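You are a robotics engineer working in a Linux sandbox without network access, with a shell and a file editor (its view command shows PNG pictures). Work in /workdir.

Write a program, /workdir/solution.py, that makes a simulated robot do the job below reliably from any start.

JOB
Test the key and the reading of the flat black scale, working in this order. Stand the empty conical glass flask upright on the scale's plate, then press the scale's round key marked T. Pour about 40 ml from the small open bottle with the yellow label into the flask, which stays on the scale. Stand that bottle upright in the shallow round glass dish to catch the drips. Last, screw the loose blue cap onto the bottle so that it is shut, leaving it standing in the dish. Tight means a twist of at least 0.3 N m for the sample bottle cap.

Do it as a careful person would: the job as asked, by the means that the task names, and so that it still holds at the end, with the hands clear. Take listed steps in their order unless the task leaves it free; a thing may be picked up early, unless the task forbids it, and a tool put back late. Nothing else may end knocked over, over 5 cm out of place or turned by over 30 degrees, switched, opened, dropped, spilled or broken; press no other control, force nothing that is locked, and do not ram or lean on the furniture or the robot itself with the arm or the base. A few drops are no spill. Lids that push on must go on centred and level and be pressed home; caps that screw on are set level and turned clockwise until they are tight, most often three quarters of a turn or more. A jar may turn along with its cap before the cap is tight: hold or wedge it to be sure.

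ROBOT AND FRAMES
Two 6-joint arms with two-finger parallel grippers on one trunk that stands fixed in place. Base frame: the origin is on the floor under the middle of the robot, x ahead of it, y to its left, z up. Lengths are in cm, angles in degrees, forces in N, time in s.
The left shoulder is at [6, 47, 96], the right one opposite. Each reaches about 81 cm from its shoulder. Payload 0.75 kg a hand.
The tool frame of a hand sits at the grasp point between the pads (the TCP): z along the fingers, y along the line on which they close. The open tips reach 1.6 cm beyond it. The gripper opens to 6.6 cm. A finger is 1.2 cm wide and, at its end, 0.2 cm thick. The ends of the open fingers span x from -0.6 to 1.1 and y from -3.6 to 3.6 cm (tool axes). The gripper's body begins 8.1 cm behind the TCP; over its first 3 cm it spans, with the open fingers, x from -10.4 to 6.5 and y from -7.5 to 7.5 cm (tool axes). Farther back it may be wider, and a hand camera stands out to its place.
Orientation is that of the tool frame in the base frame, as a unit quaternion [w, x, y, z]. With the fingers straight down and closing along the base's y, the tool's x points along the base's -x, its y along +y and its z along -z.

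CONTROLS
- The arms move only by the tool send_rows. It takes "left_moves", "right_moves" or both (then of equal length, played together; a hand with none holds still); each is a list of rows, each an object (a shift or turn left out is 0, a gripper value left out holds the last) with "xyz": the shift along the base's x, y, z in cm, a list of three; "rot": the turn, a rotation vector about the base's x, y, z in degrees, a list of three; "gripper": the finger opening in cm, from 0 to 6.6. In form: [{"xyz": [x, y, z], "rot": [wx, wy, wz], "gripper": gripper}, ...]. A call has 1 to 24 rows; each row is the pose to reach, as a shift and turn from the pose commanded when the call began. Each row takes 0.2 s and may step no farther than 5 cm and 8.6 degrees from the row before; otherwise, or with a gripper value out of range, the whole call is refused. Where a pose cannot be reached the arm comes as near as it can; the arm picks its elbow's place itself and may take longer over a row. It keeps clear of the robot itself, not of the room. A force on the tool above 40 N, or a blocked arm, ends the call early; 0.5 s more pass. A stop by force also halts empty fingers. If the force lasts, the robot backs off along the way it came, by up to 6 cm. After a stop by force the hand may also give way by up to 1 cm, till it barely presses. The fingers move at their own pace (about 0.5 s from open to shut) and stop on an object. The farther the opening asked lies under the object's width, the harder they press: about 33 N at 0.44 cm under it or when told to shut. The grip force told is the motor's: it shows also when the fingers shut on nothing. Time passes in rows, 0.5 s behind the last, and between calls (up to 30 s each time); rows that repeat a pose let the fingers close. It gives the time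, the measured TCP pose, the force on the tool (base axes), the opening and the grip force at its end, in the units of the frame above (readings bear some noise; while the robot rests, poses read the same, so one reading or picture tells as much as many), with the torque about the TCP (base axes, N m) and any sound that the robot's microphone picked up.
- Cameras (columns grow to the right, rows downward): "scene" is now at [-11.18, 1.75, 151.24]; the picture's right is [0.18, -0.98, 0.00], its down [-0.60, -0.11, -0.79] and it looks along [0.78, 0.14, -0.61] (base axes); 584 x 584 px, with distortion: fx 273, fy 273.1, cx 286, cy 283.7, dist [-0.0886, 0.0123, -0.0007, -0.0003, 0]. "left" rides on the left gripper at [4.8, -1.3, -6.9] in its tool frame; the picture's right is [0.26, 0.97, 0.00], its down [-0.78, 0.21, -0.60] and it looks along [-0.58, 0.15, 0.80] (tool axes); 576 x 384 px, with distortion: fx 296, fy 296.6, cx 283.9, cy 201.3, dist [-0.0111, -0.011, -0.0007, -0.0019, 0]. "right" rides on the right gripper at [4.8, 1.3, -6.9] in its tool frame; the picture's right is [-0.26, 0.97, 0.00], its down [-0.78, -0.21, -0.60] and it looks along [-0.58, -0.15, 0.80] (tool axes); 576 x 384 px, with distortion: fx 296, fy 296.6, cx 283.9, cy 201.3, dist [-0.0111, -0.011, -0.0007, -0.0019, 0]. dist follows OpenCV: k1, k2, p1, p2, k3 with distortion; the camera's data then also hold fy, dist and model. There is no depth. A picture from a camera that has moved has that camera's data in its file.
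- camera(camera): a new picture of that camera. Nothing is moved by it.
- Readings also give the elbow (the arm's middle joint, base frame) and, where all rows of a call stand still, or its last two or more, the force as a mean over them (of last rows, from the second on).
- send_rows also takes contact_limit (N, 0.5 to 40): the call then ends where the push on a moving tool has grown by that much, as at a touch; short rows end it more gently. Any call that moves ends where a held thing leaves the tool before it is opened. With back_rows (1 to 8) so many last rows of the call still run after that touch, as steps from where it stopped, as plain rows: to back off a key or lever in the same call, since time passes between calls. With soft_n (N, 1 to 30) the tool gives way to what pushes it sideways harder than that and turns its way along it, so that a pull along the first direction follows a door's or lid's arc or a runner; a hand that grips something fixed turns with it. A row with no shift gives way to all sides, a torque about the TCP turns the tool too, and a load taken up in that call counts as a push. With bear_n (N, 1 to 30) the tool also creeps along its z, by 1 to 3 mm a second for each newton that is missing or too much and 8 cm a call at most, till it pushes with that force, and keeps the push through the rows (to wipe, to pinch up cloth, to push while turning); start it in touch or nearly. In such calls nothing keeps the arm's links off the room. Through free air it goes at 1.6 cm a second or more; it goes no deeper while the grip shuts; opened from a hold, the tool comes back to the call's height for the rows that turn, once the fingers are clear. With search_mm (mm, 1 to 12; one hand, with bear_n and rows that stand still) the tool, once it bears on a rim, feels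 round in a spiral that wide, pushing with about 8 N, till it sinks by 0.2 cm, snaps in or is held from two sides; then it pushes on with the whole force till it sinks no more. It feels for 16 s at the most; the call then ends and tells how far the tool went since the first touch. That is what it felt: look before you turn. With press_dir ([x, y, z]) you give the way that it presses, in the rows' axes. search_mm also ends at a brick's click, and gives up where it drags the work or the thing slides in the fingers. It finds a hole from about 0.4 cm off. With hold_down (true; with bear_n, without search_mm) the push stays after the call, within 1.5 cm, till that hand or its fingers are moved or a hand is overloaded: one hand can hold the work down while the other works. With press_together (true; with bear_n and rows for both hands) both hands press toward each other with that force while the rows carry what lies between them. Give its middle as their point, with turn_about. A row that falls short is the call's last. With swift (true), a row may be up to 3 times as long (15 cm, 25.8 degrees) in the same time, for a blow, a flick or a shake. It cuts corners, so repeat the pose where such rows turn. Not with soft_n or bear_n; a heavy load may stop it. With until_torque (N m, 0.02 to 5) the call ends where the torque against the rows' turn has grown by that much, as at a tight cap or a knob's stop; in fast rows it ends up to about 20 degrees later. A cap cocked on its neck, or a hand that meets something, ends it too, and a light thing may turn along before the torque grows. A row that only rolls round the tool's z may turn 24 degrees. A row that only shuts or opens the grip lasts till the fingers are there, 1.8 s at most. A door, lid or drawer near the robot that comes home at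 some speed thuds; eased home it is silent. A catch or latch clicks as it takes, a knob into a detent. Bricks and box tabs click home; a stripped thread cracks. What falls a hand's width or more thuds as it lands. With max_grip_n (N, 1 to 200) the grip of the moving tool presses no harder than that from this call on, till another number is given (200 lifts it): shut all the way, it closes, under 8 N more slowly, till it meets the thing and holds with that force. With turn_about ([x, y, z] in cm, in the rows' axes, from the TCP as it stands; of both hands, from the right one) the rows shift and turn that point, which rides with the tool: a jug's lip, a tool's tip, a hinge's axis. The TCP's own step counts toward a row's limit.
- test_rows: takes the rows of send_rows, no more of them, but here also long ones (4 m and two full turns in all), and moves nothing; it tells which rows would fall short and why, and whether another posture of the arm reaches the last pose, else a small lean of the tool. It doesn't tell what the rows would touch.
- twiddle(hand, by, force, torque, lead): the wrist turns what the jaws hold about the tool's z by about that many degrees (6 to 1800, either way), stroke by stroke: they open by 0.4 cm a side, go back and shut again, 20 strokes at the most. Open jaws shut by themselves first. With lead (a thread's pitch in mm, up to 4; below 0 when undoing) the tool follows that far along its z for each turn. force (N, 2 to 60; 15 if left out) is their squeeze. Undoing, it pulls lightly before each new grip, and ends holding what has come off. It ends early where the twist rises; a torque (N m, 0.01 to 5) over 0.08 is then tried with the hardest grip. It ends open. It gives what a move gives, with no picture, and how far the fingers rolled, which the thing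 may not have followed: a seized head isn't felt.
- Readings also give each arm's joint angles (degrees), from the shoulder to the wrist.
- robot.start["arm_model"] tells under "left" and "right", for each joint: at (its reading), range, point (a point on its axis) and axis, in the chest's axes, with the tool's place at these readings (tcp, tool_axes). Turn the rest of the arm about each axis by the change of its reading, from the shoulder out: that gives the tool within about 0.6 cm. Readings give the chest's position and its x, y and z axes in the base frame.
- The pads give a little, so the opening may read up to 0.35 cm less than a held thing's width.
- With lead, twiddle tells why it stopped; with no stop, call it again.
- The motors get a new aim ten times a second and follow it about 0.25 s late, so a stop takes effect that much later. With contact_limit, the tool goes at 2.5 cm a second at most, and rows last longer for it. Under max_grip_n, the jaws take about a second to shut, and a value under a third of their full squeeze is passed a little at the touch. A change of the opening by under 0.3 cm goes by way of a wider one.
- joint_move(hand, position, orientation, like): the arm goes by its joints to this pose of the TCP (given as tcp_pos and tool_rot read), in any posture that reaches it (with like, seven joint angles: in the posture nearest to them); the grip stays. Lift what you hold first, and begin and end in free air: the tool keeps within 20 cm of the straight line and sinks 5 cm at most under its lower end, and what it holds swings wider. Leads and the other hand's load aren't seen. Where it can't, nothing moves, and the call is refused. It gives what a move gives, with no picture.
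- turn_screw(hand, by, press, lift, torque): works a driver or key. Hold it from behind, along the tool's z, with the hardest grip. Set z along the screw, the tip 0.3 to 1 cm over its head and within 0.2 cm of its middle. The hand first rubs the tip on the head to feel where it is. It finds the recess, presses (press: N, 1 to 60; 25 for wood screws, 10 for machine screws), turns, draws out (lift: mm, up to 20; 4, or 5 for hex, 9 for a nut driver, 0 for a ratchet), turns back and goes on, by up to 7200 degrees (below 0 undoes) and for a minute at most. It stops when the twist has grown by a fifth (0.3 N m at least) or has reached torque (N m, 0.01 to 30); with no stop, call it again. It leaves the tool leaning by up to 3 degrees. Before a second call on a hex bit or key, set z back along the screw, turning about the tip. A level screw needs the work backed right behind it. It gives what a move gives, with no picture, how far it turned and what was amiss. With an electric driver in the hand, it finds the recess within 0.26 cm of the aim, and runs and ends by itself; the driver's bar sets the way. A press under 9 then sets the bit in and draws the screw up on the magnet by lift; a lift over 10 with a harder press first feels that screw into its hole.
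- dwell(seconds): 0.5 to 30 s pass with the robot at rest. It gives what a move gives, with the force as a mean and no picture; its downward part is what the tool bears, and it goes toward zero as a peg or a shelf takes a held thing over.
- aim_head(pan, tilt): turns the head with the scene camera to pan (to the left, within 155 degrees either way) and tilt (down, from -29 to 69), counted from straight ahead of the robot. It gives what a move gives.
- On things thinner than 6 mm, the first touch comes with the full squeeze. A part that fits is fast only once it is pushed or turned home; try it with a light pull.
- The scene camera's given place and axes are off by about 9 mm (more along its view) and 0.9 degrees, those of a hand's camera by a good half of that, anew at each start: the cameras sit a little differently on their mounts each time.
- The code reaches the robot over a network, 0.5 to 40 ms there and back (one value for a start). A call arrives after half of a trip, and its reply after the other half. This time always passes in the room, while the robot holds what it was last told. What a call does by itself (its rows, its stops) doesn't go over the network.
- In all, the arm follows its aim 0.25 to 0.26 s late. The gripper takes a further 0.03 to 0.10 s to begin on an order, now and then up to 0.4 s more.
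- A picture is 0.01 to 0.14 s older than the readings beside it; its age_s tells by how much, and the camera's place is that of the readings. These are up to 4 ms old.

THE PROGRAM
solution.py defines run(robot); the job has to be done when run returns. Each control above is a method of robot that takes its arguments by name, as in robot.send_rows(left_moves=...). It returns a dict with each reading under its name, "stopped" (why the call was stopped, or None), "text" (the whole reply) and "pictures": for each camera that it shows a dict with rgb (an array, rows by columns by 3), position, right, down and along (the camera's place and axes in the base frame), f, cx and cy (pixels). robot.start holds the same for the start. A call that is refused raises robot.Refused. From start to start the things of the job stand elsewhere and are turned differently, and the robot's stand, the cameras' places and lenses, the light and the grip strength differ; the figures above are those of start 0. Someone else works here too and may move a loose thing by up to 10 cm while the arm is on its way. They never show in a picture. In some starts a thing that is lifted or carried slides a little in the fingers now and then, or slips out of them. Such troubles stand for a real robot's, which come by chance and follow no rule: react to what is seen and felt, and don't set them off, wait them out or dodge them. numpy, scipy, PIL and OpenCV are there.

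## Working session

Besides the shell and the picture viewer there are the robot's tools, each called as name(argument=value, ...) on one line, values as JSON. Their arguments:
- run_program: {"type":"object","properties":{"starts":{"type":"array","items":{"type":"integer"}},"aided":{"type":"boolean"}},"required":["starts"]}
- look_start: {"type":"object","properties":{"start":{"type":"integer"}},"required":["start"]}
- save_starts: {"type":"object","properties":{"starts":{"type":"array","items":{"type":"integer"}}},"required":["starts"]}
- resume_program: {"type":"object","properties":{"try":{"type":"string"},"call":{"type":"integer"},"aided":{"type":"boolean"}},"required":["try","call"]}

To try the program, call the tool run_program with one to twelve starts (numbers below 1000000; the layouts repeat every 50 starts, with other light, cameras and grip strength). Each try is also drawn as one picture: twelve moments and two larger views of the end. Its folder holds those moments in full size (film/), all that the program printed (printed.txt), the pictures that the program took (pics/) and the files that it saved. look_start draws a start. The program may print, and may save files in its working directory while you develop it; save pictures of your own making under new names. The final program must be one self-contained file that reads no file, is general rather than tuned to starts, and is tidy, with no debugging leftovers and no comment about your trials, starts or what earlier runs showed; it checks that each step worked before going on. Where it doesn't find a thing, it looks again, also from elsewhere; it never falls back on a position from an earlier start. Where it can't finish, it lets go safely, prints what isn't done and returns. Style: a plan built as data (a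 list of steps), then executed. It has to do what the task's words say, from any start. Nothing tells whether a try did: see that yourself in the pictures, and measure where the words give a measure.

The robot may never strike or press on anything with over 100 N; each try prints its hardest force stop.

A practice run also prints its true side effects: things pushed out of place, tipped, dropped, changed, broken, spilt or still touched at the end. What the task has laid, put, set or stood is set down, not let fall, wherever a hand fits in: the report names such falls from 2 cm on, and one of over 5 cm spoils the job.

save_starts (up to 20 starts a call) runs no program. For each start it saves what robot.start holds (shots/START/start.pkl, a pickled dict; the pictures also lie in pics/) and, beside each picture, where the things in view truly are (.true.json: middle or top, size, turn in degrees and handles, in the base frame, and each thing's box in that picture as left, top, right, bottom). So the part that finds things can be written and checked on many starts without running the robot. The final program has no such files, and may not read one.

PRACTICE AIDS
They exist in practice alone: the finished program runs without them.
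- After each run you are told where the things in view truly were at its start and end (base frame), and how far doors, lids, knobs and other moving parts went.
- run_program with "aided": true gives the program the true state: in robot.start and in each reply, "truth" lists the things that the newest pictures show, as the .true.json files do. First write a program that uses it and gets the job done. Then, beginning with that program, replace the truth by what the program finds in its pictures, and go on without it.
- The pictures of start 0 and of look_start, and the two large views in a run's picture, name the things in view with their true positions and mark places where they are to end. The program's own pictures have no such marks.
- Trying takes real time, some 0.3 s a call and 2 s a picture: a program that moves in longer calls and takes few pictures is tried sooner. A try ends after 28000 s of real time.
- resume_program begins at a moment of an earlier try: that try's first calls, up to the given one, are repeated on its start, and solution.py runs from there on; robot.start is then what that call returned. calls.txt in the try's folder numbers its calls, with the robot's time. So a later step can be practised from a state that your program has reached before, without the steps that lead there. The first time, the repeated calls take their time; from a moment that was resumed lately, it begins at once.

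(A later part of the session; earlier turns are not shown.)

```bash
cd /workdir; cat src/a_head.py src/b_geom.py src/e_arm.py
```

```text
"""Weigh about 40 ml of a sample into a flask, stand the bottle in its dish and cap it.

Lengths are in cm and angles in degrees. Places are given in the bench frame: its origin lies on
the table under the middle of the scale, x points from the display to the scale's back, z is up.
Each arm learns where it stands in that frame from its own camera's pictures of the scale.
"""
from copy import copy
from dataclasses import dataclass
from itertools import product

import cv2
import numpy as np
from scipy.ndimage import gaussian_filter1d, map_coordinates
from scipy.optimize import least_squares
from scipy.spatial.distance import cdist
from scipy.spatial.transform import Rotation

def note(*a,**k): pass

# ---------------------------------------------------------------- geometry

UP = np.array([0.0, 0.0, 1.0])


class Trouble(Exception):
    """A step did not work out this time."""


def rotation(vector):
    return Rotation.from_rotvec(np.array(vector, float), degrees=True).as_matrix()


def rotation_vector(matrix):
    return Rotation.from_matrix(matrix).as_rotvec(degrees=True)


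def about_x(angle):
    return rotation([angle, 0, 0])


def about_y(angle):
    return rotation([0, angle, 0])


def about_z(angle):
    return rotation([0, 0, angle])


def norm(vectors):
    return np.linalg.norm(vectors, axis=-1)


def unit(vectors):
    return vectors / (norm(vectors)[..., None] + 1e-9)


def level(vectors):
    return vectors * np.array([1.0, 1.0, 0.0])


def at_height(point, height):
    return level(point) + height * UP


def heading(vector):
    return np.degrees(np.arctan2(vector[1], vector[0]))


def tilt_of(axis):
    return np.degrees(np.arccos(np.clip(axis[2], -1, 1)))


def span(half, step):
    return np.arange(-half, half + step / 2, step)


def lattice(*axes):
    """All combinations of the given values, one to a row."""
    return np.stack(np.meshgrid(*axes, indexing="ij"), -1).reshape(-1, len(axes)).astype(float)


UPPER_ARM = np.array([5.955, 0.0, 30.0])
FOREARM = 30.0
WRIST_TO_TCP = 19.98
JOINT_RANGE = np.array([[-170, -100, 25, -165, 7, -168], [170, 68, 172, 165, 120, 168]])


def chain(q):
    """The tool's place and axes, and each joint's place and axis, counted from the shoulder."""
    waist = about_z(q[0])
    upper = waist @ about_y(q[1])
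    lower = upper @ about_y(q[2] - 90) @ about_x(q[3])
    tool = lower @ about_y(q[4] + 90) @ about_z(q[5])
    elbow = upper @ UPPER_ARM
    wrist = elbow + FOREARM * lower[:, 0]
    pivots = np.array([np.zeros(3), np.zeros(3), elbow, wrist, wrist, wrist])
    axes = np.array([UP, waist[:, 1], waist[:, 1], lower[:, 0], lower[:, 1], tool[:, 2]])
    return wrist + WRIST_TO_TCP * tool[:, 2], tool, pivots, axes


def tool_axes(azimuth, pitch, roll=0.0):
    """Fingers toward the azimuth, pitched down from level, then rolled about themselves."""
    return about_z(azimuth) @ about_y(pitch + 90) @ about_z(roll)


def inverse(tcp, tool):
    """Joint angles for a tool pose counted from the shoulder, or None if it is out of reach."""
    wrist = tcp - WRIST_TO_TCP * tool[:, 2]
    upper, set_back = norm(UPPER_ARM), np.degrees(np.arctan2(UPPER_ARM[0], UPPER_ARM[2]))
    cosine = (wrist @ wrist - upper**2 - FOREARM**2) / (2 * upper * FOREARM)
    if abs(cosine) > 1:
        return None
    bend = np.arccos(cosine)
    lift = np.degrees(np.arctan2(FOREARM * np.sin(bend), upper + FOREARM * cosine))
    arm = heading(wrist), tilt_of(unit(wrist)) - lift - set_back, np.degrees(bend) + set_back
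    rest = (about_z(arm[0]) @ about_y(arm[1] + arm[2] - 90)).T @ tool
    twist = np.degrees(np.arctan2(rest[1, 2], -rest[2, 2]))
    rest = about_x(-twist) @ rest
    pitch, roll = np.arctan2(-rest[2, 2], rest[0, 2]), np.arctan2(rest[1, 0], rest[1, 1])
    q = np.array([*arm, twist, np.degrees(pitch), np.degrees(roll)])
    return q if (JOINT_RANGE[0] <= q).all() and (q <= JOINT_RANGE[1]).all() else None



def ease(q):
    """How far a posture is from being awkward: 0 if it is, 2 or more if it is an easy one.

    The wrist is kept bent: when it is nearly straight, the hand strays from where it is read.
    """
    return min((q[2] - 38) / 8, (q[4] - 13) / 3.5, *(JOINT_RANGE[1] - abs(q))[3:] / [10, 3, 5])

# ---------------------------------------------------------------- arms

OPEN, EMPTY = 6.6, 2.0  # the widest opening, and the one under which the fingers hold nothing
PAD = np.array([0.2, 0.0, 0.6])  # the middle between the pads, in the tool frame
TIP = np.array([0.3, 0.0, 1.6])
SLIDE_COST = (0.02, 0.15, 0.008)  # likeness that a slide along a held thing, across it or a pivot has to gain
SOFTNESS = np.array([0.25, 0.39, 0.21, 0.8, 0.8, 1.5])  # degrees that a joint trails per N m
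# How far off an arm's figures may be: shoulder's place, joint readings, camera's place and turn.
MODEL_LEEWAY = np.repeat([3, 0.15, 2, 0.5, 2.5, 0.5, 0.4], [2, 1, 1, 2, 3, 3, 3])
STRETCHED = 56  # the elbow's reading below which the arm is near full stretch
POSE_SCATTER = np.repeat([0.07, 0.15], 3)
SIGHT_LINE = unit(np.array([-0.38, -0.13, 0.92]))  # passes between the right hand's open fingers
SIDE_SIGHT = unit(np.array([-0.11, -0.55, 0.82]))  # passes beside what the right hand holds
HAND_BODY = np.concatenate([
    lattice([-2.7, 0, 2.7], span(7.5, 1.5), [-8.1, -10.5]),  # rail
    lattice([4.7, 6.5], span(3, 1.5), [-8.1, -9.5]),  # camera
    lattice(span(2.2, 2.2), span(2, 2), [-1.2, 1.2]) @ about_y(-25) + [-9, 0, -11.8],  # box opposite the camera
    lattice([-3.5, 0, 3.5], [-3, 0, 3], [-12, -15, -18, -21, -23]),  # motor and wrist
])


class Load:
    """A held thing, with its foot and axis in the tool frame and its picture from when it was gripped."""

    def __init__(self, shape, foot, axis, view):
        self.shape, self.foot, self.axis = shape, foot, axis
        self.as_gripped = foot, axis, view

    @property
    def pitch(self):
        """The hand's pitch at which the thing is upright."""
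        return np.degrees(np.arctan2(-self.axis[2], -self.axis[0]))

    def follow(self, view):
        """See in a new picture how it lies by now. Gives how far it has slid and pivoted."""
        foot, axis, first = self.as_gripped
        points, best = self.shape.face(foot, axis, first.place), np.zeros(3)
        points = points[sample(first.free, first.pixels(points), 0) > 0]
        for blur, marks, moves in ((2.5, points[::2], lattice(span(2.7, 0.15), [0], span(30, 3))),
                                   (1.2, points, lattice(span(0.25, 0.05), span(0.4, 0.1), span(4, 1)))):
            before = sample(line_field(first, self.shape.blue, blur), first.pixels(marks))
            moves = moves + best
            turns = rotation(np.outer(moves[:, 2], [0, 1, 0]))
            axes = turns @ axis
            shifts = PAD - turns @ PAD + moves[:, :1] * axes + moves[:, 1:2] * np.cross(axes, [0, 1, 0])
            pixels = view.pixels(marks @ turns.transpose(0, 2, 1) + shifts[:, None])
            now = sample(line_field(view, self.shape.blue, blur) * view.free, pixels, 0)
            likeness = (now @ before.conj()).real / (abs(before) ** 2).sum()
            index = np.argmax(likeness - abs(moves) @ SLIDE_COST)
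            best = moves[index]
        self.foot, self.axis = turns[index] @ foot + shifts[index], axes[index]
        note("  fit", self.shape.name, float(likeness[index]), best)
        return norm(best[:2]), abs(best[2])


class Link:
    """The robot together with its latest readings."""

    def __init__(self, robot):
        self.robot = robot
        self.readings = robot.start

    def call(self, control, **arguments):
        try:
            reply = getattr(self.robot, control)(**arguments)
        except self.robot.Refused as refusal:
            raise Trouble(f"{control} was refused: {refusal}") from refusal
        if "clock" in reply:
            self.readings = reply
        return reply

    def view(self, camera):
        return View(self.call("camera", camera=camera)["pictures"][camera])


class Arm:
    """One arm with its camera, in the bench frame. A posture is six joint angles as they are read."""

    def __init__(self, link, hand, origin, yaw):
        self.link, self.hand = link, hand
        self.side = 1 if hand == "left" else -1
        self.held = None
        self.drag = np.ones(6)
        tcp, tool = self.read_pose()
        view = View(link.robot.start["pictures"][hand])
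        self.mount = (view.place - tcp) @ tool, tool.T @ view.axes
        shoulder = link.robot.start["arm_model"][hand]["point"][1]
        self.shoulder = np.add(shoulder, link.readings["chest position"])
        self.nominal = np.r_[(self.shoulder - origin) @ about_z(yaw), -yaw, np.zeros(11)]
        self.model = self.nominal.copy()
        self.sightings = {}

    def read(self, name):
        return np.array(self.link.readings[f"{self.hand}_{name}"])

    def read_pose(self):
        return self.read("tcp_pos"), Rotation.from_quat(np.roll(self.read("tool_rot"), -1)).as_matrix()

    def joints(self):
        """The present posture, sharpened by the finer reading of the TCP."""
        signs = [-1, 1, 1, -1, 1, -1] if self.hand == "left" else 1
        q = np.delete(self.read("joint angles"), 2) * signs
        tcp, _, pivots, axes = chain(q)
        miss = self.read("tcp_pos") - self.shoulder - tcp
        return q + np.degrees(miss @ np.linalg.pinv(np.cross(axes, tcp - pivots), 0.08))

    def pose(self, q=None, model=None):
        model = self.model if model is None else model
        tcp, tool = chain((self.joints() if q is None else q) + model[3:9])[:2]
        return model[:3] + tcp, tool

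    def camera_on(self, tcp, tool, model):
        return tcp + tool @ (self.mount[0] + model[9:12]), tool @ rotation(model[12:]) @ self.mount[1]

    def yaw(self):
        """How far the fingers point out of the arm's plane."""
        return heading(self.pose()[1][:, 2]) - self.joints()[0] - self.model[3]

    def outward(self, point):
        return unit(level(point - self.model[:3]))

    def solve(self, tcp, tool):
        q = inverse(tcp - self.model[:3], tool)
        if q is None:
            raise Trouble(f"a place is out of the {self.hand} arm's reach")
        return q - self.model[3:9]

    def drawn_in(self, tcp, tool):
        """The posture for a pose, moved toward the shoulder or away from it till it is an easy one."""
        wrist = tcp - WRIST_TO_TCP * tool[:, 2] - self.model[:3]
        far = norm(level(wrist))
        easy = np.clip(far, 16, np.sqrt(max(54**2 - wrist[2] ** 2, 16**2)))
        return self.solve(tcp + (easy - far) * unit(level(wrist)), tool)

    def posture(self, point, pitch, yaw=0.0, roll=0.0, offset=(0, 0, 0), easy=False):
        """The posture that brings the tool's offset to the point; yaw counts from the arm's plane."""
        aside = tool_axes(yaw, pitch, roll)[1] @ (offset + WRIST_TO_TCP * UP)
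        way = level(point - self.model[:3])
        azimuth = heading(way) - np.degrees(np.arcsin(np.clip(aside / norm(way), -1, 1)))
        tool = tool_axes(azimuth + yaw, pitch, roll)
        return (self.drawn_in if easy else self.solve)(point - tool @ offset, tool)

    def shifted(self, q, back=0.0, up=0.0):
        """The posture with the hand drawn back along its fingers and lifted."""
        tcp, tool = self.pose(q)
        return self.solve(tcp - back * tool[:, 2] + up * UP, tool)

    @staticmethod
    def sunk(q, depth):
        """The posture with the hand lowered by the shoulder alone, which keeps it best on its line."""
        return q + [0, np.degrees(depth / norm(level(chain(q)[0]))), 0, 0, 0, 0]

    def way_out(self, q):
        """Postures that take the open fingers off a thing: upward if they point down, else backward."""
        return [self.sunk(q, -3.5)] if self.pose(q)[1][2, 2] < -0.82 else [self.shifted(q, 4), self.shifted(q, 8)]

    def raised(self, q, height):
        tcp, tool = self.pose(q)
        return self.drawn_in(at_height(tcp, max(height, tcp[2])), tool)

    def upright(self, foot, yaw=0.0):
        """The posture in which the held thing stands upright at that place."""
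        return self.posture(foot, self.held.pitch, yaw, 0, self.held.foot)

    def holds(self, shape):
        return self.held is not None and self.held.shape is shape

    def load_pose(self, q=None):
        tcp, tool = self.pose(q)
        return tcp + tool @ self.held.foot, tool @ self.held.axis

    def friction(self, q):
        """The middle and the half width of the band of motor torques within which each joint sticks."""
        tcp, _, pivots, axes = chain(q)
        far = norm(level(pivots[3]))
        weight = np.cross(axes, tcp - pivots) @ UP * (-self.held.shape.weight / 100 if self.held else 0)
        return (weight + [0, 0.0225 * far - 0.15, 0.2, 0, 0, 0],
                self.drag * [0.3, 1.0 + 0.042 * far, 2, 0.09, 0.37, 0.07])

    def torques(self):
        _, _, pivots, axes = chain(self.joints())
        at_rest = f"{self.hand}_mean force" in self.link.readings and not self.link.readings["stopped"]
        force = self.read("mean force" if at_rest else "wrist_force")
        return np.r_[np.cross(axes[:3], pivots[3] - pivots[:3]) @ force / 100, axes[3:] @ self.read("torque")]

    @staticmethod
    def aim(q, torques):
        """The command under which the soft joints stand at q while the motors read these torques."""
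        sag = norm(level(chain(q)[0])) * np.array([0, 0.016, 0.008, 0, 0, 0])
        return q - sag - SOFTNESS * torques

    def send(self, rows):
        return self.link.call("send_rows", **{f"{self.hand}_moves": rows})

    def play(self, postures):
        """One call that takes the joints through postures, one to a row, leading each joint by its friction."""
        last = self.joints()
        moving = abs(postures - last).max(0) > 0.06
        aims = [self.aim(last, self.torques())]
        for q in postures:
            drive, last = np.sign(q - last) * moving, q
            if postures[-1, 2] < STRETCHED:
                drive[1:3] += 0.5 * drive[2:0:-1] * (drive[1:3] == 0)
            middle, half = self.friction(q)
            aim = self.aim(q, middle - drive * half)
            aims += list(np.linspace(aims[-1], aim, int(effort(aims[-1], aim) / 2) + 2)[1:])
        poses = [chain(aim)[:2] for aim in (aims + aims[-1:] * 2)[:25]]
        return self.send([{"xyz": (tcp - poses[0][0]).tolist(), "rot": rotation_vector(tool @ poses[0][1].T).tolist()}
                          for tcp, tool in poses[1:]])

    def glide(self, goal, speed=1.0):
        """One call that eases the joints to a posture."""
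        start = self.joints()
        phases = np.linspace(0, np.pi, min(int(effort(start, goal) / speed + 2.6), 20))[1:]
        return self.play(start + np.outer(0.5 - 0.5 * np.cos(phases), goal - start))

    def move(self, goal, speed=1.0, exact=False):
        """Go to a posture; if exact, take out what friction has left over."""
        start = self.joints()
        stages = list(np.linspace(0, 1, int(effort(start, goal) / speed / 17) + 2)[1:])
        stages += [(bend - start[2]) / (goal[2] - start[2]) for bend in range(STRETCHED + 2, 30, -7)
                   if min(start[2], goal[2]) + 2 < bend < max(start[2], goal[2]) - 1]
        for share in sorted(stages):
            self.advance(start + share * (goal - start), speed)
        for trim in range(4 * exact):
            q = self.joints()
            here, there = chain(q)[0], chain(goal)[0]
            q[:2] += heading(there) - heading(here), tilt_of(unit(there)) - tilt_of(unit(here))
            if trim < 2 and abs(norm(there) - norm(here)) > 0.15:
                self.advance(goal, speed)
            elif norm(chain(q)[0] - here) > 0.12:
                self.advance(q, speed)

    def advance(self, goal, speed):
        """Near full stretch, shoulder and elbow take turns: their joint friction would read as a collision."""
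        way = goal - self.joints()
        in_turns = min(goal[2], goal[2] - way[2]) < STRETCHED and way[1] * way[2] < -0.004
        speed = min(speed, 0.55) if in_turns else speed
        for resting in 1 + np.argsort(-way[1:3]) if in_turns else [None]:
            stop = self.glide(np.where(np.arange(6) == resting, self.joints(), goal), speed)["stopped"]
            if stop:
                raise Trouble(f"the {self.hand} arm {stop}")
        shortfall = (goal - self.joints()) * np.sign(way) / (SOFTNESS * self.friction(goal)[1])
        self.drag = np.clip(self.drag + 0.3 * shortfall.clip(-0.3, 0.3) * (abs(way) > 0.15), 0.5, 1.6)

    def grip(self, opening):
        self.send([{"gripper": opening}, {}, {}])
        return float(self.read("opening"))

    def fingers(self):
        return [on_finger(FINGER_HULL, side, float(self.read("opening"))) for side in (1, -1)]

    def load(self):
        return [self.held.shape.hull(self.held.foot, self.held.axis)] if self.held else []

    def body(self, q=None):
        """Points on the hand and on what it holds."""
        tcp, tool = self.pose(q)
        fingers = [np.linspace(corners[0], corners, 5).reshape(-1, 3) for corners in self.fingers()]
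        return tcp + np.concatenate([HAND_BODY, *fingers, *self.load()]) @ tool.T

    def placed(self, view, tcp, tool, load=()):
        """The hand's view with its camera on a tool pose, and the fingers and the load masked."""
        view = copy(view)
        view.place, view.axes = self.camera_on(tcp, tool, self.model)
        view.free = np.ones_like(view.free)
        for part in (*self.fingers(), *load):
            view.hide(tcp + part @ tool.T)
        return view

    def look(self):
        return self.placed(self.link.view(self.hand), *self.pose(), self.load())

    def look_at_load(self):
        """The hand's view in the tool frame."""
        return self.placed(self.link.view(self.hand), np.zeros(3), np.eye(3))

    def follow_load(self):
        """Allow for a slide of the held thing in the fingers. Gives whether the grip is still a good one."""
        held = self.held
        if self.read("opening") < EMPTY:
            raise Trouble(f"the {held.shape.name} has slipped out")
        if held.shape is FLASK:  # it hangs by its neck and is carried high enough for any slide
            return True
        if held.shape is BOTTLE and self.read("opening") < 4.7:  # the fingers have closed on its neck
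            held.foot = PAD - (BOTTLE.height - 0.6) * held.axis
            return False
        slide, pivot = held.follow(self.look_at_load())
        return slide < (0.6 if held.shape is CAP else 0.9) and pivot < 10

    def viewpoint(self, target, height, pitch, yaw=0.0, roll=0.0):
        """A posture with the TCP at that height from which the target shows between the fingers."""
        sight = (SIDE_SIGHT if self.held else SIGHT_LINE) * [1, -self.side, 1]
        rise = tool_axes(0, pitch, roll)[2]
        distance = (target[2] - height - rise @ self.mount[0]) / (rise @ sight)
        return self.posture(target, pitch, yaw, roll, self.mount[0] + distance * sight, easy=True)

    def learn(self, q, view, covariance):
        """Refit the arm's model with one more sighting: of the scale from q, or of the fingers."""
        if covariance is None:
            return
        scatter = POSE_SCATTER * ([0.4, 0.4, 0.4, 1, 1, 1] if q is None else 1)
        weight = np.linalg.inv(np.linalg.cholesky(covariance + np.diag(scatter**2)))
        self.sightings[str(q)] = q, view.place, view.axes, weight

        def misfit(model):
            gaps = [(model - self.nominal) / MODEL_LEEWAY]
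            for q, seen_place, seen_axes, weight in self.sightings.values():
                hand = (np.zeros(3), np.eye(3)) if q is None else self.pose(q, model)
                place, axes = self.camera_on(*hand, model)
                gaps.append(weight @ np.r_[place - seen_place, rotation_vector(axes @ seen_axes.T)])
            return np.concatenate(gaps)

        self.model = least_squares(misfit, self.model, loss="soft_l1", f_scale=2, ftol=1e-4).x


def effort(start, goal):
    """How many rows a move between two postures takes at the usual pace."""
    (tcp0, tool0), (tcp1, tool1) = chain(start)[:2], chain(goal)[:2]
    turn = max(norm(rotation_vector(tool1 @ tool0.T)), *abs(goal - start) * [1, 1, 1, 0.7, 1, 0.7])
    return max(norm(tcp1 - tcp0) / 2.2, turn / 4)
```

```bash
cd /workdir; cat src/f_skills.py
```

```text
# ---------------------------------------------------------------- handling

TRAVEL_HEIGHT = 22.0
HOOD_POST, HOOD_FLOOR = np.array([1.5, 41.0]), 14.0  # corner of the post, front of the things in the hood
DISH_FLOOR = 0.4
YAWS = {FLASK: (0, 20, 26, -20), BOTTLE: (-24, 24, -40, 40), CAP: (0, -30, 30, -60, 60, -90, 90)}
# Pitch and yaw of the hand, and the height at which it grips, in the order of preference.
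GRASPS = {
    FLASK: list(product((42, 32, 22, 14), YAWS[FLASK], (12.0,))),
    BOTTLE: list(product((30, 35, 40), YAWS[BOTTLE], (3.0,))),
    CAP: list(product((90, 80, 70, 60, 50), YAWS[CAP], (1.45,))),
}
LIFTS = {FLASK: 4.7, BOTTLE: 3.5, CAP: 3.5}


class Bench:
    """The two arms and the things on the table, with the skills that the steps share."""

    def __init__(self, robot):
        self.link = Link(robot)
        self.arms = {}
        self.feet = {}
        self.dish_home = None
        self.cap_turn = 0.0

    @property
    def left(self):
        return self.arms["left"]

    @property
    def right(self):
        return self.arms["right"]

    def stack(self, foot):
        """The things that stand at a place, in or on one another."""
        return [shape for shape, other in self.feet.items() if norm(level(other - foot)) < 2]

    def grounded(self, shape, places):
        """The places at the height of what lies below each: the table, the scale or the dish."""
        places = level(places)
        if shape is not DISH and DISH in self.feet:
            places[norm(places - self.feet[DISH]) < 2.5, 2] = DISH_FLOOR
        places[(abs(places[:, :2]) < SCALE_HALF).all(1), 2] = SCALE_TOP
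        return places

    def locate_near(self, shape, views, foot, reach):
        return locate(shape, views, self.grounded(shape, foot + lattice(span(reach, 0.5), span(reach, 0.5), [0])))

    def room(self, arm, q, but=()):
        """The least distance from the hand in a posture to the furniture, the things and the other hand."""
        points = arm.body(q)
        over_scale = points[:len(HAND_BODY)] if "key" in but else points
        gaps = [np.maximum((abs(over_scale[:, :2]) - SCALE_HALF).max(1), over_scale[:, 2] - SCALE_TOP),
                HOOD_FLOOR + 0.3 * points[:, 2] - points[:, 0],
                (HOOD_POST - points[:, :2]).max(1)]
        gaps += [shape.gaps(foot, points) for shape, foot in self.feet.items()
                 if shape not in but and not arm.holds(shape)]
        gaps += [cdist(points, other.body()).min(1) - 0.1 for other in self.arms.values() if other is not arm]
        return np.concatenate(gaps).min()

    def roomiest(self, arm, make, options, but=(), enough=2.0):
        """The first option whose postures leave enough room and reach, or else the one that leaves most."""
        rated = []
        for option in options:
            try:
                spare = [min(self.room(arm, q, but), ease(q)) for q in make(*option)]
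            except Trouble:
                continue
            rated.append((min(spare), option))
            if min(spare) >= enough:
                break
        room, option = max(rated, key=lambda entry: entry[0], default=(0, None))
        if room < 2.6: note("room", arm.hand, np.array(option), room)
        if room < 0.3:
            raise Trouble(f"the {arm.hand} hand has no room or no reach there")
        return option

    def go(self, arm, goal, but=(), **options):
        """Move to a posture, over the top of the things if the straight way is too tight."""
        start = arm.joints()
        rooms = [self.room(arm, q, but) for q in np.linspace(start, goal, 16)]
        if min(rooms) < min(2.5, rooms[0], rooms[-1]) - 0.3:
            note("detour", min(rooms))
            for q in (start, goal):
                arm.move(arm.raised(q, TRAVEL_HEIGHT), options.get("speed", 1.0))
        arm.move(goal, **options)

    def park(self, arm):
        self.go(arm, arm.posture(np.array([-14, 32 * arm.side, TRAVEL_HEIGHT]), 70, easy=True))

    def look_at(self, arm, shape, foot):
        """A picture of the place from close by."""
        target = foot + shape.height / 2 * UP
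        height = foot[2] + shape.height + (9 if arm.held else 6)
        pitches = (60, 45) if arm.holds(BOTTLE) else (75, 60, 45)
        options = product(height + np.array([0, 5, 10]), pitches, (0,), (0, 30))
        self.go(arm, arm.viewpoint(target, *self.roomiest(arm, lambda *o: [arm.viewpoint(target, *o)], options)))
        return arm.look()

    def sweep(self, arm):
        """Pictures of the arm's half of the table."""
        for y in (14, 23, 32):
            self.go(arm, arm.viewpoint(np.array([-7, y * arm.side, 0]), TRAVEL_HEIGHT, 60 if arm.held else 85))
            yield arm.look()

    def spot(self, arm, shape, views):
        """Where the thing seems to be in pictures from afar, or None."""
        ys = np.arange(-10 if shape is CAP else 8, 45, 0.5) * arm.side
        places = lattice(np.arange(TABLE_FRONT, TABLE_BACK, 0.5), ys, [0])
        foot, score = locate(shape, views, self.grounded(shape, places))
        return foot if score > 0.17 else None

    def guesses(self, arm, shape):
        yield self.feet.get(shape)
        for view in self.sweep(arm):
            yield self.spot(arm, shape, [view])

    def find(self, arm, shape):
        """Look at a thing from close by; if it is not where it was, search for it. Gives the view."""
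        for guess in self.guesses(arm, shape):
            for _ in range(0 if guess is None else 3):
                view = self.look_at(arm, shape, guess)
                foot, score = self.locate_near(shape, [view], guess, 12)
                if norm(foot - guess) < 2 and score > 0.3:
                    self.feet[shape] = foot
                    return view
                if norm(foot - guess) < 2 or score < 0.2:
                    break
                guess = foot
        raise Trouble(f"the {shape.name} is not to be seen")

    def confirm(self, shape, view):
        """Make sure that a new picture still shows the thing where it was found."""
        if self.locate_near(shape, [view], self.feet[shape], 0.5)[1] < 0.25:
            raise Trouble(f"the {shape.name} is no longer where it was seen")
        return view

    @staticmethod
    def approach(arm, foot, pitch, yaw, height):
        """Postures from one where the camera sees the thing to one that has the fingers round it."""
        final = arm.posture(foot + height * UP, pitch, yaw, offset=PAD)
        way = arm.way_out(final)[::-1]
        if len(way) > 1:
            standoff = arm.pose(way[0])[0]
            way.insert(0, arm.posture(at_height(standoff, max(standoff[2], 10)), 58, yaw, easy=True))
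        return way + [final]

    def take(self, arm, shape, grasps, bound_for=()):
        """Find a standing thing and grip it in a way that also suits the places it is bound for."""
        arm.grip(OPEN)
        above = self.find(arm, shape)
        foot = self.feet[shape]

        def postures(pitch, yaw, height):
            later = [arm.posture(place + height * UP, pitch, yaw, offset=PAD) for place in bound_for]
            return self.approach(arm, foot, pitch, yaw, height) + later

        grasp = self.roomiest(arm, postures, grasps, self.stack(foot), 1.5)
        self.go(arm, self.approach(arm, foot, *grasp)[0])
        near = self.confirm(shape, arm.look())
        foot = self.feet[shape] = self.locate_near(shape, [above, near], foot, 0.5)[0]
        *way, final = self.approach(arm, foot, *grasp)[-3:]
        for q in way:
            arm.move(q, 0.8)
        arm.move(final, 0.6, exact=True)
        if not (2.6 if shape is FLASK else 4.6) < arm.grip(0) < 5.9:
            raise Trouble(f"the fingers did not close on the {shape.name}")
        tcp, tool = arm.pose()
        return Load(shape, (foot - tcp) @ tool * [1, 0, 1], unit(tool[2] * [1, 0, 1]), arm.look_at_load())

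    def pick(self, arm, shape, *bound_for):
        if not arm.holds(shape):
            arm.held = self.take(arm, shape, GRASPS[shape], bound_for)
            arm.move(arm.shifted(arm.joints(), up=LIFTS[shape]), 0.5)
        self.check_grip(arm)

    def check_grip(self, arm):
        """Put the held thing back where it stood if it has slid too far in the fingers."""
        shape = arm.held.shape
        if not arm.follow_load():
            self.set_down(arm, self.feet[shape], 3)
            raise Trouble(f"the {shape.name} has slid in the fingers")

    def hover(self, arm, foot, height):
        """Carry the held thing to that height over a place. Gives the hand's yaw there."""
        yaw, = self.roomiest(arm, lambda yaw: [arm.upright(foot + up * UP, yaw) for up in (height, 1.5)],
                             product(YAWS[arm.held.shape]), self.stack(foot), 1.2)
        self.go(arm, arm.upright(foot + height * UP, yaw), speed=0.6)
        return yaw

    def set_down(self, arm, foot, height, leeway=3.0):
        """Lower the held thing from a height over a place, and let go if it stands within the leeway."""
        yaw = self.hover(arm, foot, height)
        arm.follow_load()
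        above = arm.sunk(arm.upright(foot, yaw), -height)
        arm.move(above, 0.5, exact=True)
        if self.feel_down(arm, foot[2]) > leeway:
            arm.move(above, 0.5)
            raise Trouble(f"the {arm.held.shape.name} did not come to stand where it should")
        self.release(arm)

    @staticmethod
    def feel_down(arm, floor):
        """Lower the held thing gently till it stays behind. Gives how far it then is above the floor."""
        start = arm.joints()
        height = gap = asked = arm.load_pose()[0][2] - floor
        gaps = []
        while gap - asked < 0.8:
            asked = min(asked, gap) - 0.45
            if asked < -3:
                raise Trouble(f"the {arm.held.shape.name} has met nothing to stand on")
            arm.glide(arm.sunk(start, height - asked))
            gap = arm.load_pose()[0][2] - floor
            gaps.append((gap, gap - asked))
        note("down", *np.array(gaps).T.round(1))
        return gap

    def release(self, arm):
        """Open the fingers and draw them back from what they held."""
        if arm.held:
            self.feet[arm.held.shape], = self.grounded(arm.held.shape, arm.load_pose()[0][None])
        arm.held = None
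        arm.glide(arm.joints())
        arm.grip(OPEN)
        for q in arm.way_out(arm.joints()):
            arm.move(q, 0.6)

    def recover(self):
        """After a trouble, open and draw back each hand that has no hold of a load."""
        for arm in self.arms.values():
            if arm.read("opening") < (EMPTY if arm.held else OPEN - 0.3):
                self.release(arm)

    def clear_hands(self):
        """Put down what the hands hold, each thing where it last stood, and move them out of the way."""
        for arm in self.arms.values():
            if arm.held:
                self.set_down(arm, self.feet[arm.held.shape], 3)
            self.park(arm)
```

```bash
cd /workdir; cat src/g_steps.py src/h_plan.py
```

```text
# ---------------------------------------------------------------- steps

# The hand's height, pitch, yaw and roll for the right arm's pictures of the scale.
SCALE_VIEWS = [(21, 85, 0, 0), (21, 75, 0, 80), (21, 75, 0, -80), (22, 55, 0, -60), (25, 25, -24, -160), (21, 58, 0, 0)]


def find_scale(bench):
    for pan in (None, 0, 15, -15):
        if pan is not None:
            bench.link.call("aim_head", pan=pan, tilt=45)
        frame = find_bench(bench.link.view("scene"))
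        if frame:
            bench.arms = {hand: Arm(bench.link, hand, *frame) for hand in ("right", "left")}
            return
    raise Trouble("the scale is not to be seen")


def calibrate(bench, hand):
    """Learn from pictures of its fingers and of the scale how an arm truly stands."""
    arm = bench.arms[hand]
    arm.model, arm.sightings = arm.nominal, {}
    shots = []
    for height, pitch, yaw, roll in SCALE_VIEWS:
        arm.move(arm.viewpoint(np.array([-5, 0, SCALE_TOP]), height, pitch, -arm.side * yaw, -arm.side * roll))
        shots.append((arm.joints(), bench.link.view(hand)))
    fingers = copy(shots[0][1])
    fingers.grey = np.sort([view.grey for _, view in shots], 0)[-2:].mean(0)
    fingers.place, fingers.axes = arm.mount
    shifts = span(1.4, 0.2)
    arm.learn(None, fingers, align(fingers, finger_edges(float(arm.read("opening"))),
                                   lattice(shifts, shifts, shifts, [0], [0], [0]), np.repeat([0.5, 0.4], 3)))
    for rough in (True, False):
        for index, (q, view) in enumerate(shots):
            view = arm.placed(view, *arm.pose(q))
            shifts = span(rough * (4 if len(arm.sightings) > 1 else 7), 0.5)
            guesses = lattice(shifts, shifts, [0], [0], [0], span(6 * rough, 3))
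            leeway = np.repeat([2.0, 4.0] if rough else [0.4, 0.8], 3)
            arm.learn(q, view, align(view, scale_edges(view.place), guesses, leeway))
    note("sightings", len(arm.sightings), arm.model - arm.nominal)
    if len(arm.sightings) < 5:
        raise Trouble(f"the {hand} camera does not show the scale clearly")


def survey(bench, hand, *shapes):
    arm = bench.arms[hand]
    views = list(bench.sweep(arm))
    for shape in shapes:
        foot = bench.spot(arm, shape, views)
        if foot is None:
            bench.find(arm, shape)
        else:
            bench.feet[shape] = foot
    bench.park(arm)


def stand_flask(bench):
    """Stand the flask on the plate, a little toward the right arm if that one has far to reach."""
    left, right = bench.left, bench.right
    spot = PAN - np.clip(norm(level(PAN - right.model[:3])) - 68, 0, 3.6) * right.outward(PAN)
    bench.pick(left, FLASK, spot + 2.7 * UP)
    bench.set_down(left, spot, 2.7)
    bench.find(left, FLASK)
    if norm(bench.feet[FLASK] - spot) > 1.5:
        raise Trouble("the flask does not stand on the plate")


def watch(bench, pitch=70):
    """The left hand's picture of the display and the flask."""
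    q = bench.left.viewpoint(DISPLAY, 20, pitch)
    if effort(bench.left.joints(), q) > 0.5:
        bench.go(bench.left, q)
    return bench.left.look()


def weigh(bench):
    """The scale's reading once it has settled."""
    for pitch in (70, 80, 60):
        readings = [read_display(watch(bench, pitch))]
        while len(readings) < 12 and readings.count(None) < 4:
            bench.link.call("dwell", seconds=1)
            readings.append(read_display(bench.left.look()))
            if readings[-1] is not None and readings[-1] == readings[-2]:
                return readings[-1]
    raise Trouble("the display is not legible")


def press_key(bench):
    """Press with the shut fingers of the right hand, or of the left one if the bottle is in its way."""
    arm = bench.left if norm(level(bench.feet[BOTTLE] - KEY)) < 16 else bench.right
    watch(bench)
    arm.grip(0)

    def over_key(pitch, yaw, roll, heights=(7, 3, -0.3)):
        return [arm.posture(KEY + height * UP, pitch, yaw, roll, TIP) for height in heights]

    lean = bench.roomiest(arm, over_key, product((65, 55, 45, 35), (0, 20, -20), (0, 45, -45, 90, -90)), ["key"])
    high, low, *pressing = over_key(*lean, (7, 1, *np.arange(0, -2.5, -0.4)))
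    bench.go(arm, high)
    arm.move(low, exact=True)
    clicked = any("click" in arm.glide(q, 0.5).get("heard", "") for q in pressing)
    arm.move(high)
    arm.move(arm.raised(high, TRAVEL_HEIGHT))
    arm.grip(OPEN)
    if not clicked or weigh(bench) != 0:
        raise Trouble("the key did not set the scale to zero")


DOSE, DASH, GRAMS_PER_DEGREE = 40, 20, 3.2
REST_TILT, DRY_TILT, LAST_TILT = 64, 74, 98  # between dashes, of a dash that gives nothing yet, of the last one


def lip_of(foot, axis):
    return foot + BOTTLE.height * axis + 1.85 * unit(axis * axis[2] - UP)


def pouring(arm, mouth, tilt, start, joints):
    """The posture that tilts the bottle with its lip over the mouth, changing only the given joints."""
    def misfit(angles):
        q = start.copy()
        q[joints] = angles
        foot, axis = arm.load_pose(q)
        aim = mouth + np.interp(tilt, [60, 70, 81], [2.0, 1.5, 1.2]) * UP - 0.2 * unit(level(axis))
        return np.r_[lip_of(foot, axis) - aim, tilt_of(axis) - tilt,
                     0.3 * (chain(q)[1] - chain(start)[1])[:, 2], 0.03 * min(0, q[2] - 40), 0.1 * min(0, q[4] - 17)]

    q = start.copy()
    q[joints] = least_squares(misfit, start[joints]).x
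    return q


def poise(arm, mouth):
    """Bring the bottle's lip over the mouth, just short of pouring. Gives whether the grip is still good."""
    for _ in range(3):
        midway = pouring(arm, mouth, DRY_TILT + 4, arm.joints(), [0, 3, 4, 5])
        goal = pouring(arm, mouth, REST_TILT, midway, [3, 4, 5])
        aim = lip_of(*arm.load_pose(goal))
        arm.move(goal, 0.3)
        if not arm.follow_load():
            return False
        if norm(level(lip_of(*arm.load_pose()) - aim)) < 0.2:
            break
    return True


def dash(arm, mouth, tilt):
    """Tip the bottle briskly and take it back at once: a slow trickle would run down its neck."""
    rest = arm.joints()
    peak = pouring(arm, mouth, tilt, rest, [3, 4, 5])
    arm.play(np.r_[np.linspace(rest, peak, min(round((tilt - REST_TILT) / 2), 16) + 1)[1:],
                   np.linspace(peak, rest, 5)[1:]])


def pour(bench):
    """Pour dash by dash till the scale shows the dose."""
    right = bench.right
    grams = weigh(bench)
    if grams >= DOSE - 3:
        return
    bench.find(right, FLASK)
    bench.pick(right, BOTTLE)
    mouth = bench.feet[FLASK] + FLASK.height * UP
    right.move(right.raised(right.joints(), 18), 0.6)
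    bench.check_grip(right)
    aside = pouring(right, mouth, DRY_TILT, right.posture(mouth, 14, -22, -80, easy=True), list(range(6)))
    aside += [-3.5, 0, 0, 0, 0, 23]
    right.move(aside, 0.6, exact=True)
    bench.check_grip(right)
    bench.confirm(FLASK, watch(bench))
    tilt = DRY_TILT + grams / GRAMS_PER_DEGREE
    try:
        while grams < DOSE - 3 and tilt < LAST_TILT and poise(right, mouth):
            tilt += min(DOSE - grams, DASH) / GRAMS_PER_DEGREE
            note("tip", tilt, right.joints())
            dash(right, mouth, tilt)
            grams = weigh(bench)
    finally:
        right.move(aside, 0.6)
    print(f"The scale shows {grams} g.")
    if grams < DOSE - 3:
        raise Trouble("the flask has got too little")


def check_in_dish(bench, bottle):
    view = bench.find(bench.right, bottle)
    dish, score = bench.locate_near(DISH, [view], bench.feet[bottle], 1.5)
    if score < 0.25 or norm(level(dish - bench.feet[bottle])) > 1.4:
        raise Trouble("the bottle does not stand in the dish")
    bench.feet[DISH] = dish


def stand_bottle(bench):
    right = bench.right
    bench.pick(right, BOTTLE)
    bench.find(right, DISH)
    bench.set_down(right, bench.feet[DISH] + DISH_FLOOR * UP, 2.7, leeway=0.7)
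    check_in_dish(bench, BOTTLE)
    bench.dish_home = bench.feet[DISH]


# The cap's way onto the neck: its lean, and how far its near edge is beyond the neck's and above the rim.
HOOKING = [(18, -0.5, 0.9), (18, -0.5, -0.7), (14, 0.3, -0.7), (0, 0.1, -0.8)]


def lay_cap(bench):
    """Hook the leaning cap over the near side of the neck, which centres it, and let it down level."""
    right = bench.right
    bench.park(bench.left)
    bench.pick(right, CAP, bench.feet[BOTTLE] + (CAP_SEAT + 5) * UP)
    bench.find(right, BOTTLE)
    foot = bench.feet[BOTTLE]
    yaw = bench.hover(right, foot + CAP_SEAT * UP, 3.5)
    bench.check_grip(right)
    bench.locate_near(BOTTLE, [right.look()], foot, 0.5)
    near_edge = right.held.foot + 2.3 * np.cross(right.held.axis, [0, 1, 0])
    ahead = np.cross(right.pose()[1][:, 1], UP)
    for lean, beyond, above in HOOKING:
        place = foot + (beyond - 2.3) * ahead + (BOTTLE.height + above) * UP
        right.move(right.posture(place, right.held.pitch - lean, yaw, 0, near_edge), 0.3, beyond < 0)
        right.look_at_load()
    bench.feel_down(right, foot[2] + CAP_SEAT)
    right.look_at_load()
    bench.release(right)
    del bench.feet[CAP]
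    bench.feet[CAPPED] = bench.feet.pop(BOTTLE)
    bench.find(right, CAPPED)


STEADYING = [(12, yaw, 4.8) for yaw in (20, -20, 26, -26, 34)]


def shared_spot(bench):
    """The nearest place for the bottle where the left hand can hold it and the right one turn its cap."""
    left, right = bench.left, bench.right
    foot = bench.feet[CAPPED]
    spots = foot + lattice(span(24, 1), span(24, 1), [0])
    ways = np.linspace(foot, spots, 10)[1:, :, :2]
    spots = spots[(spots[:, 0] >= min(foot[0], TABLE_FRONT + 4))
                  & (norm(np.maximum(abs(ways) - SCALE_HALF, 0)) > DISH.radius + 1).all(0)]
    strain = sum(np.maximum(norm(level(spots - arm.model[:3])) - reach, 0) ** 2
                 for arm, reach in ((left, 74.5), (right, 50)))
    for spot in spots[np.argsort(norm(spots - foot) + 2 * strain)][:60]:
        try:
            bench.roomiest(left, lambda *o: bench.approach(left, spot, *o)[-1:], STEADYING, bench.stack(foot))
            return spot
        except Trouble:
            continue
    raise Trouble("there is no place for the dish that both hands reach")


def slide(bench, spot):
    """Push the dish along the table by the bottle, which is kept lightly pressed to its floor."""
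    right = bench.right
    if norm(level(spot - bench.feet[CAPPED])) < 1.2:
        return
    right.held = bench.take(right, CAPPED, product((40, 48), YAWS[BOTTLE], (3.6,)), [at_height(spot, DISH_FLOOR)])
    yaw = right.yaw()
    start = right.load_pose()[0] - 0.6 * UP
    end = at_height(spot, start[2])
    try:
        for foot in *np.linspace(start, end + 0.8 * unit(end - start), int(norm(end - start) / 4) + 2)[1:], end:
            right.move(right.upright(foot, yaw), 0.4)
    finally:
        bench.feet[DISH] = level(right.load_pose()[0])
        bench.release(right)
    check_in_dish(bench, CAPPED)


def bring_near(bench):
    bench.park(bench.right)
    spot = shared_spot(bench)
    note("spot", spot - bench.feet[CAPPED])
    slide(bench, spot)


def put_back(bench):
    check_in_dish(bench, CAPPED)
    slide(bench, bench.dish_home)


STROKE = 80
TIGHT, TWIST_PER_DEGREE = 0.55, 0.025  # N m as the wrist reads it, of which up to 0.1 are its own friction


def turn_cap(arm, end):
    """Roll the hand clockwise to a joint angle, in smaller steps as the twist grows. Gives the twist."""
    twist = 0.0
    tw = []
    while twist < TIGHT and arm.joints()[5] < end - 2:
        q = arm.joints()
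        q[5] = min(q[5] + np.clip((TIGHT - twist) / TWIST_PER_DEGREE, 3, 20), end)
        arm.move(q)
        twist = -arm.torques()[5]
        tw.append(twist)
    note("  twists", np.array(tw))
    return twist


def tighten(bench):
    """The left hand holds the bottle, the right one turns the cap with its free side toward the left."""
    left, right = bench.left, bench.right
    bench.park(right)
    bench.take(left, CAPPED, STEADYING)
    facing = heading(left.pose()[1][:, 2]) - heading(right.outward(bench.feet[CAPPED]))
    bench.take(right, CAPPED, [(90, facing + STROKE / 2, CAP_SEAT + 1.8)])
    start = right.joints()
    for _ in range(10):
        twist = turn_cap(right, start[5] + STROKE)
        bench.cap_turn += right.joints()[5] - start[5]
        if twist >= TIGHT:
            break
        right.grip(6.2)
        right.move(start, 1.5)
        right.grip(0)
    if twist < TIGHT or bench.cap_turn < 150:
        raise Trouble("the cap does not run down its thread")
    print(f"The cap is tight after {bench.cap_turn:.0f} degrees; the wrist reads {twist:.2f} N m.")
    for arm in (right, left):
        bench.release(arm)
        bench.park(arm)


def look_over(bench):
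    bench.park(bench.right)
    bench.confirm(FLASK, watch(bench))
    print(f"The flask stands on the scale, which shows {weigh(bench)} g.")


# ---------------------------------------------------------------- plan

ATTEMPTS = 6
# What each step is for, the function that does it and checks it, and its arguments.
PLAN = [
    ("find the scale", find_scale),
    ("learn how the right arm stands", calibrate, "right"),
    ("find the bottle, the dish and the cap", survey, "right", BOTTLE, DISH, CAP),
    ("learn how the left arm stands", calibrate, "left"),
    ("find the flask", survey, "left", FLASK),
    ("stand the flask on the scale", stand_flask),
    ("press the key marked T", press_key),
    ("pour about 40 ml into the flask", pour),
    ("stand the bottle in the dish", stand_bottle),
    ("set the cap on the bottle", lay_cap),
    ("bring the dish within reach of both hands", bring_near),
    ("screw the cap tight", tighten),
    ("push the dish back to its place", put_back),
    ("look the work over", look_over),
    ("move the hands clear", Bench.clear_hands),
]
GIVING_UP = [("let go", Bench.recover), PLAN[-1]]


def carry_out(bench, purpose, action, *arguments):
    """Try a step a few times. Gives whether it worked."""
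    for attempt in range(ATTEMPTS):
        note("STEP", action.__name__)
        try:
            if attempt:
                bench.recover()
            action(bench, *arguments)
            return True
        except Trouble as trouble:
            note("TROUBLE", trouble)
            print(f"Could not {purpose}: {trouble}.")
    return False


def run(robot):
    bench = Bench(robot)
    for index, step in enumerate(PLAN):
        if not carry_out(bench, *step):
            for last_step in GIVING_UP:
                carry_out(bench, *last_step)
            print("Not done: " + "; ".join(purpose for purpose, *_ in PLAN[index:]) + ".")
            return
    print("The job is done.")
```

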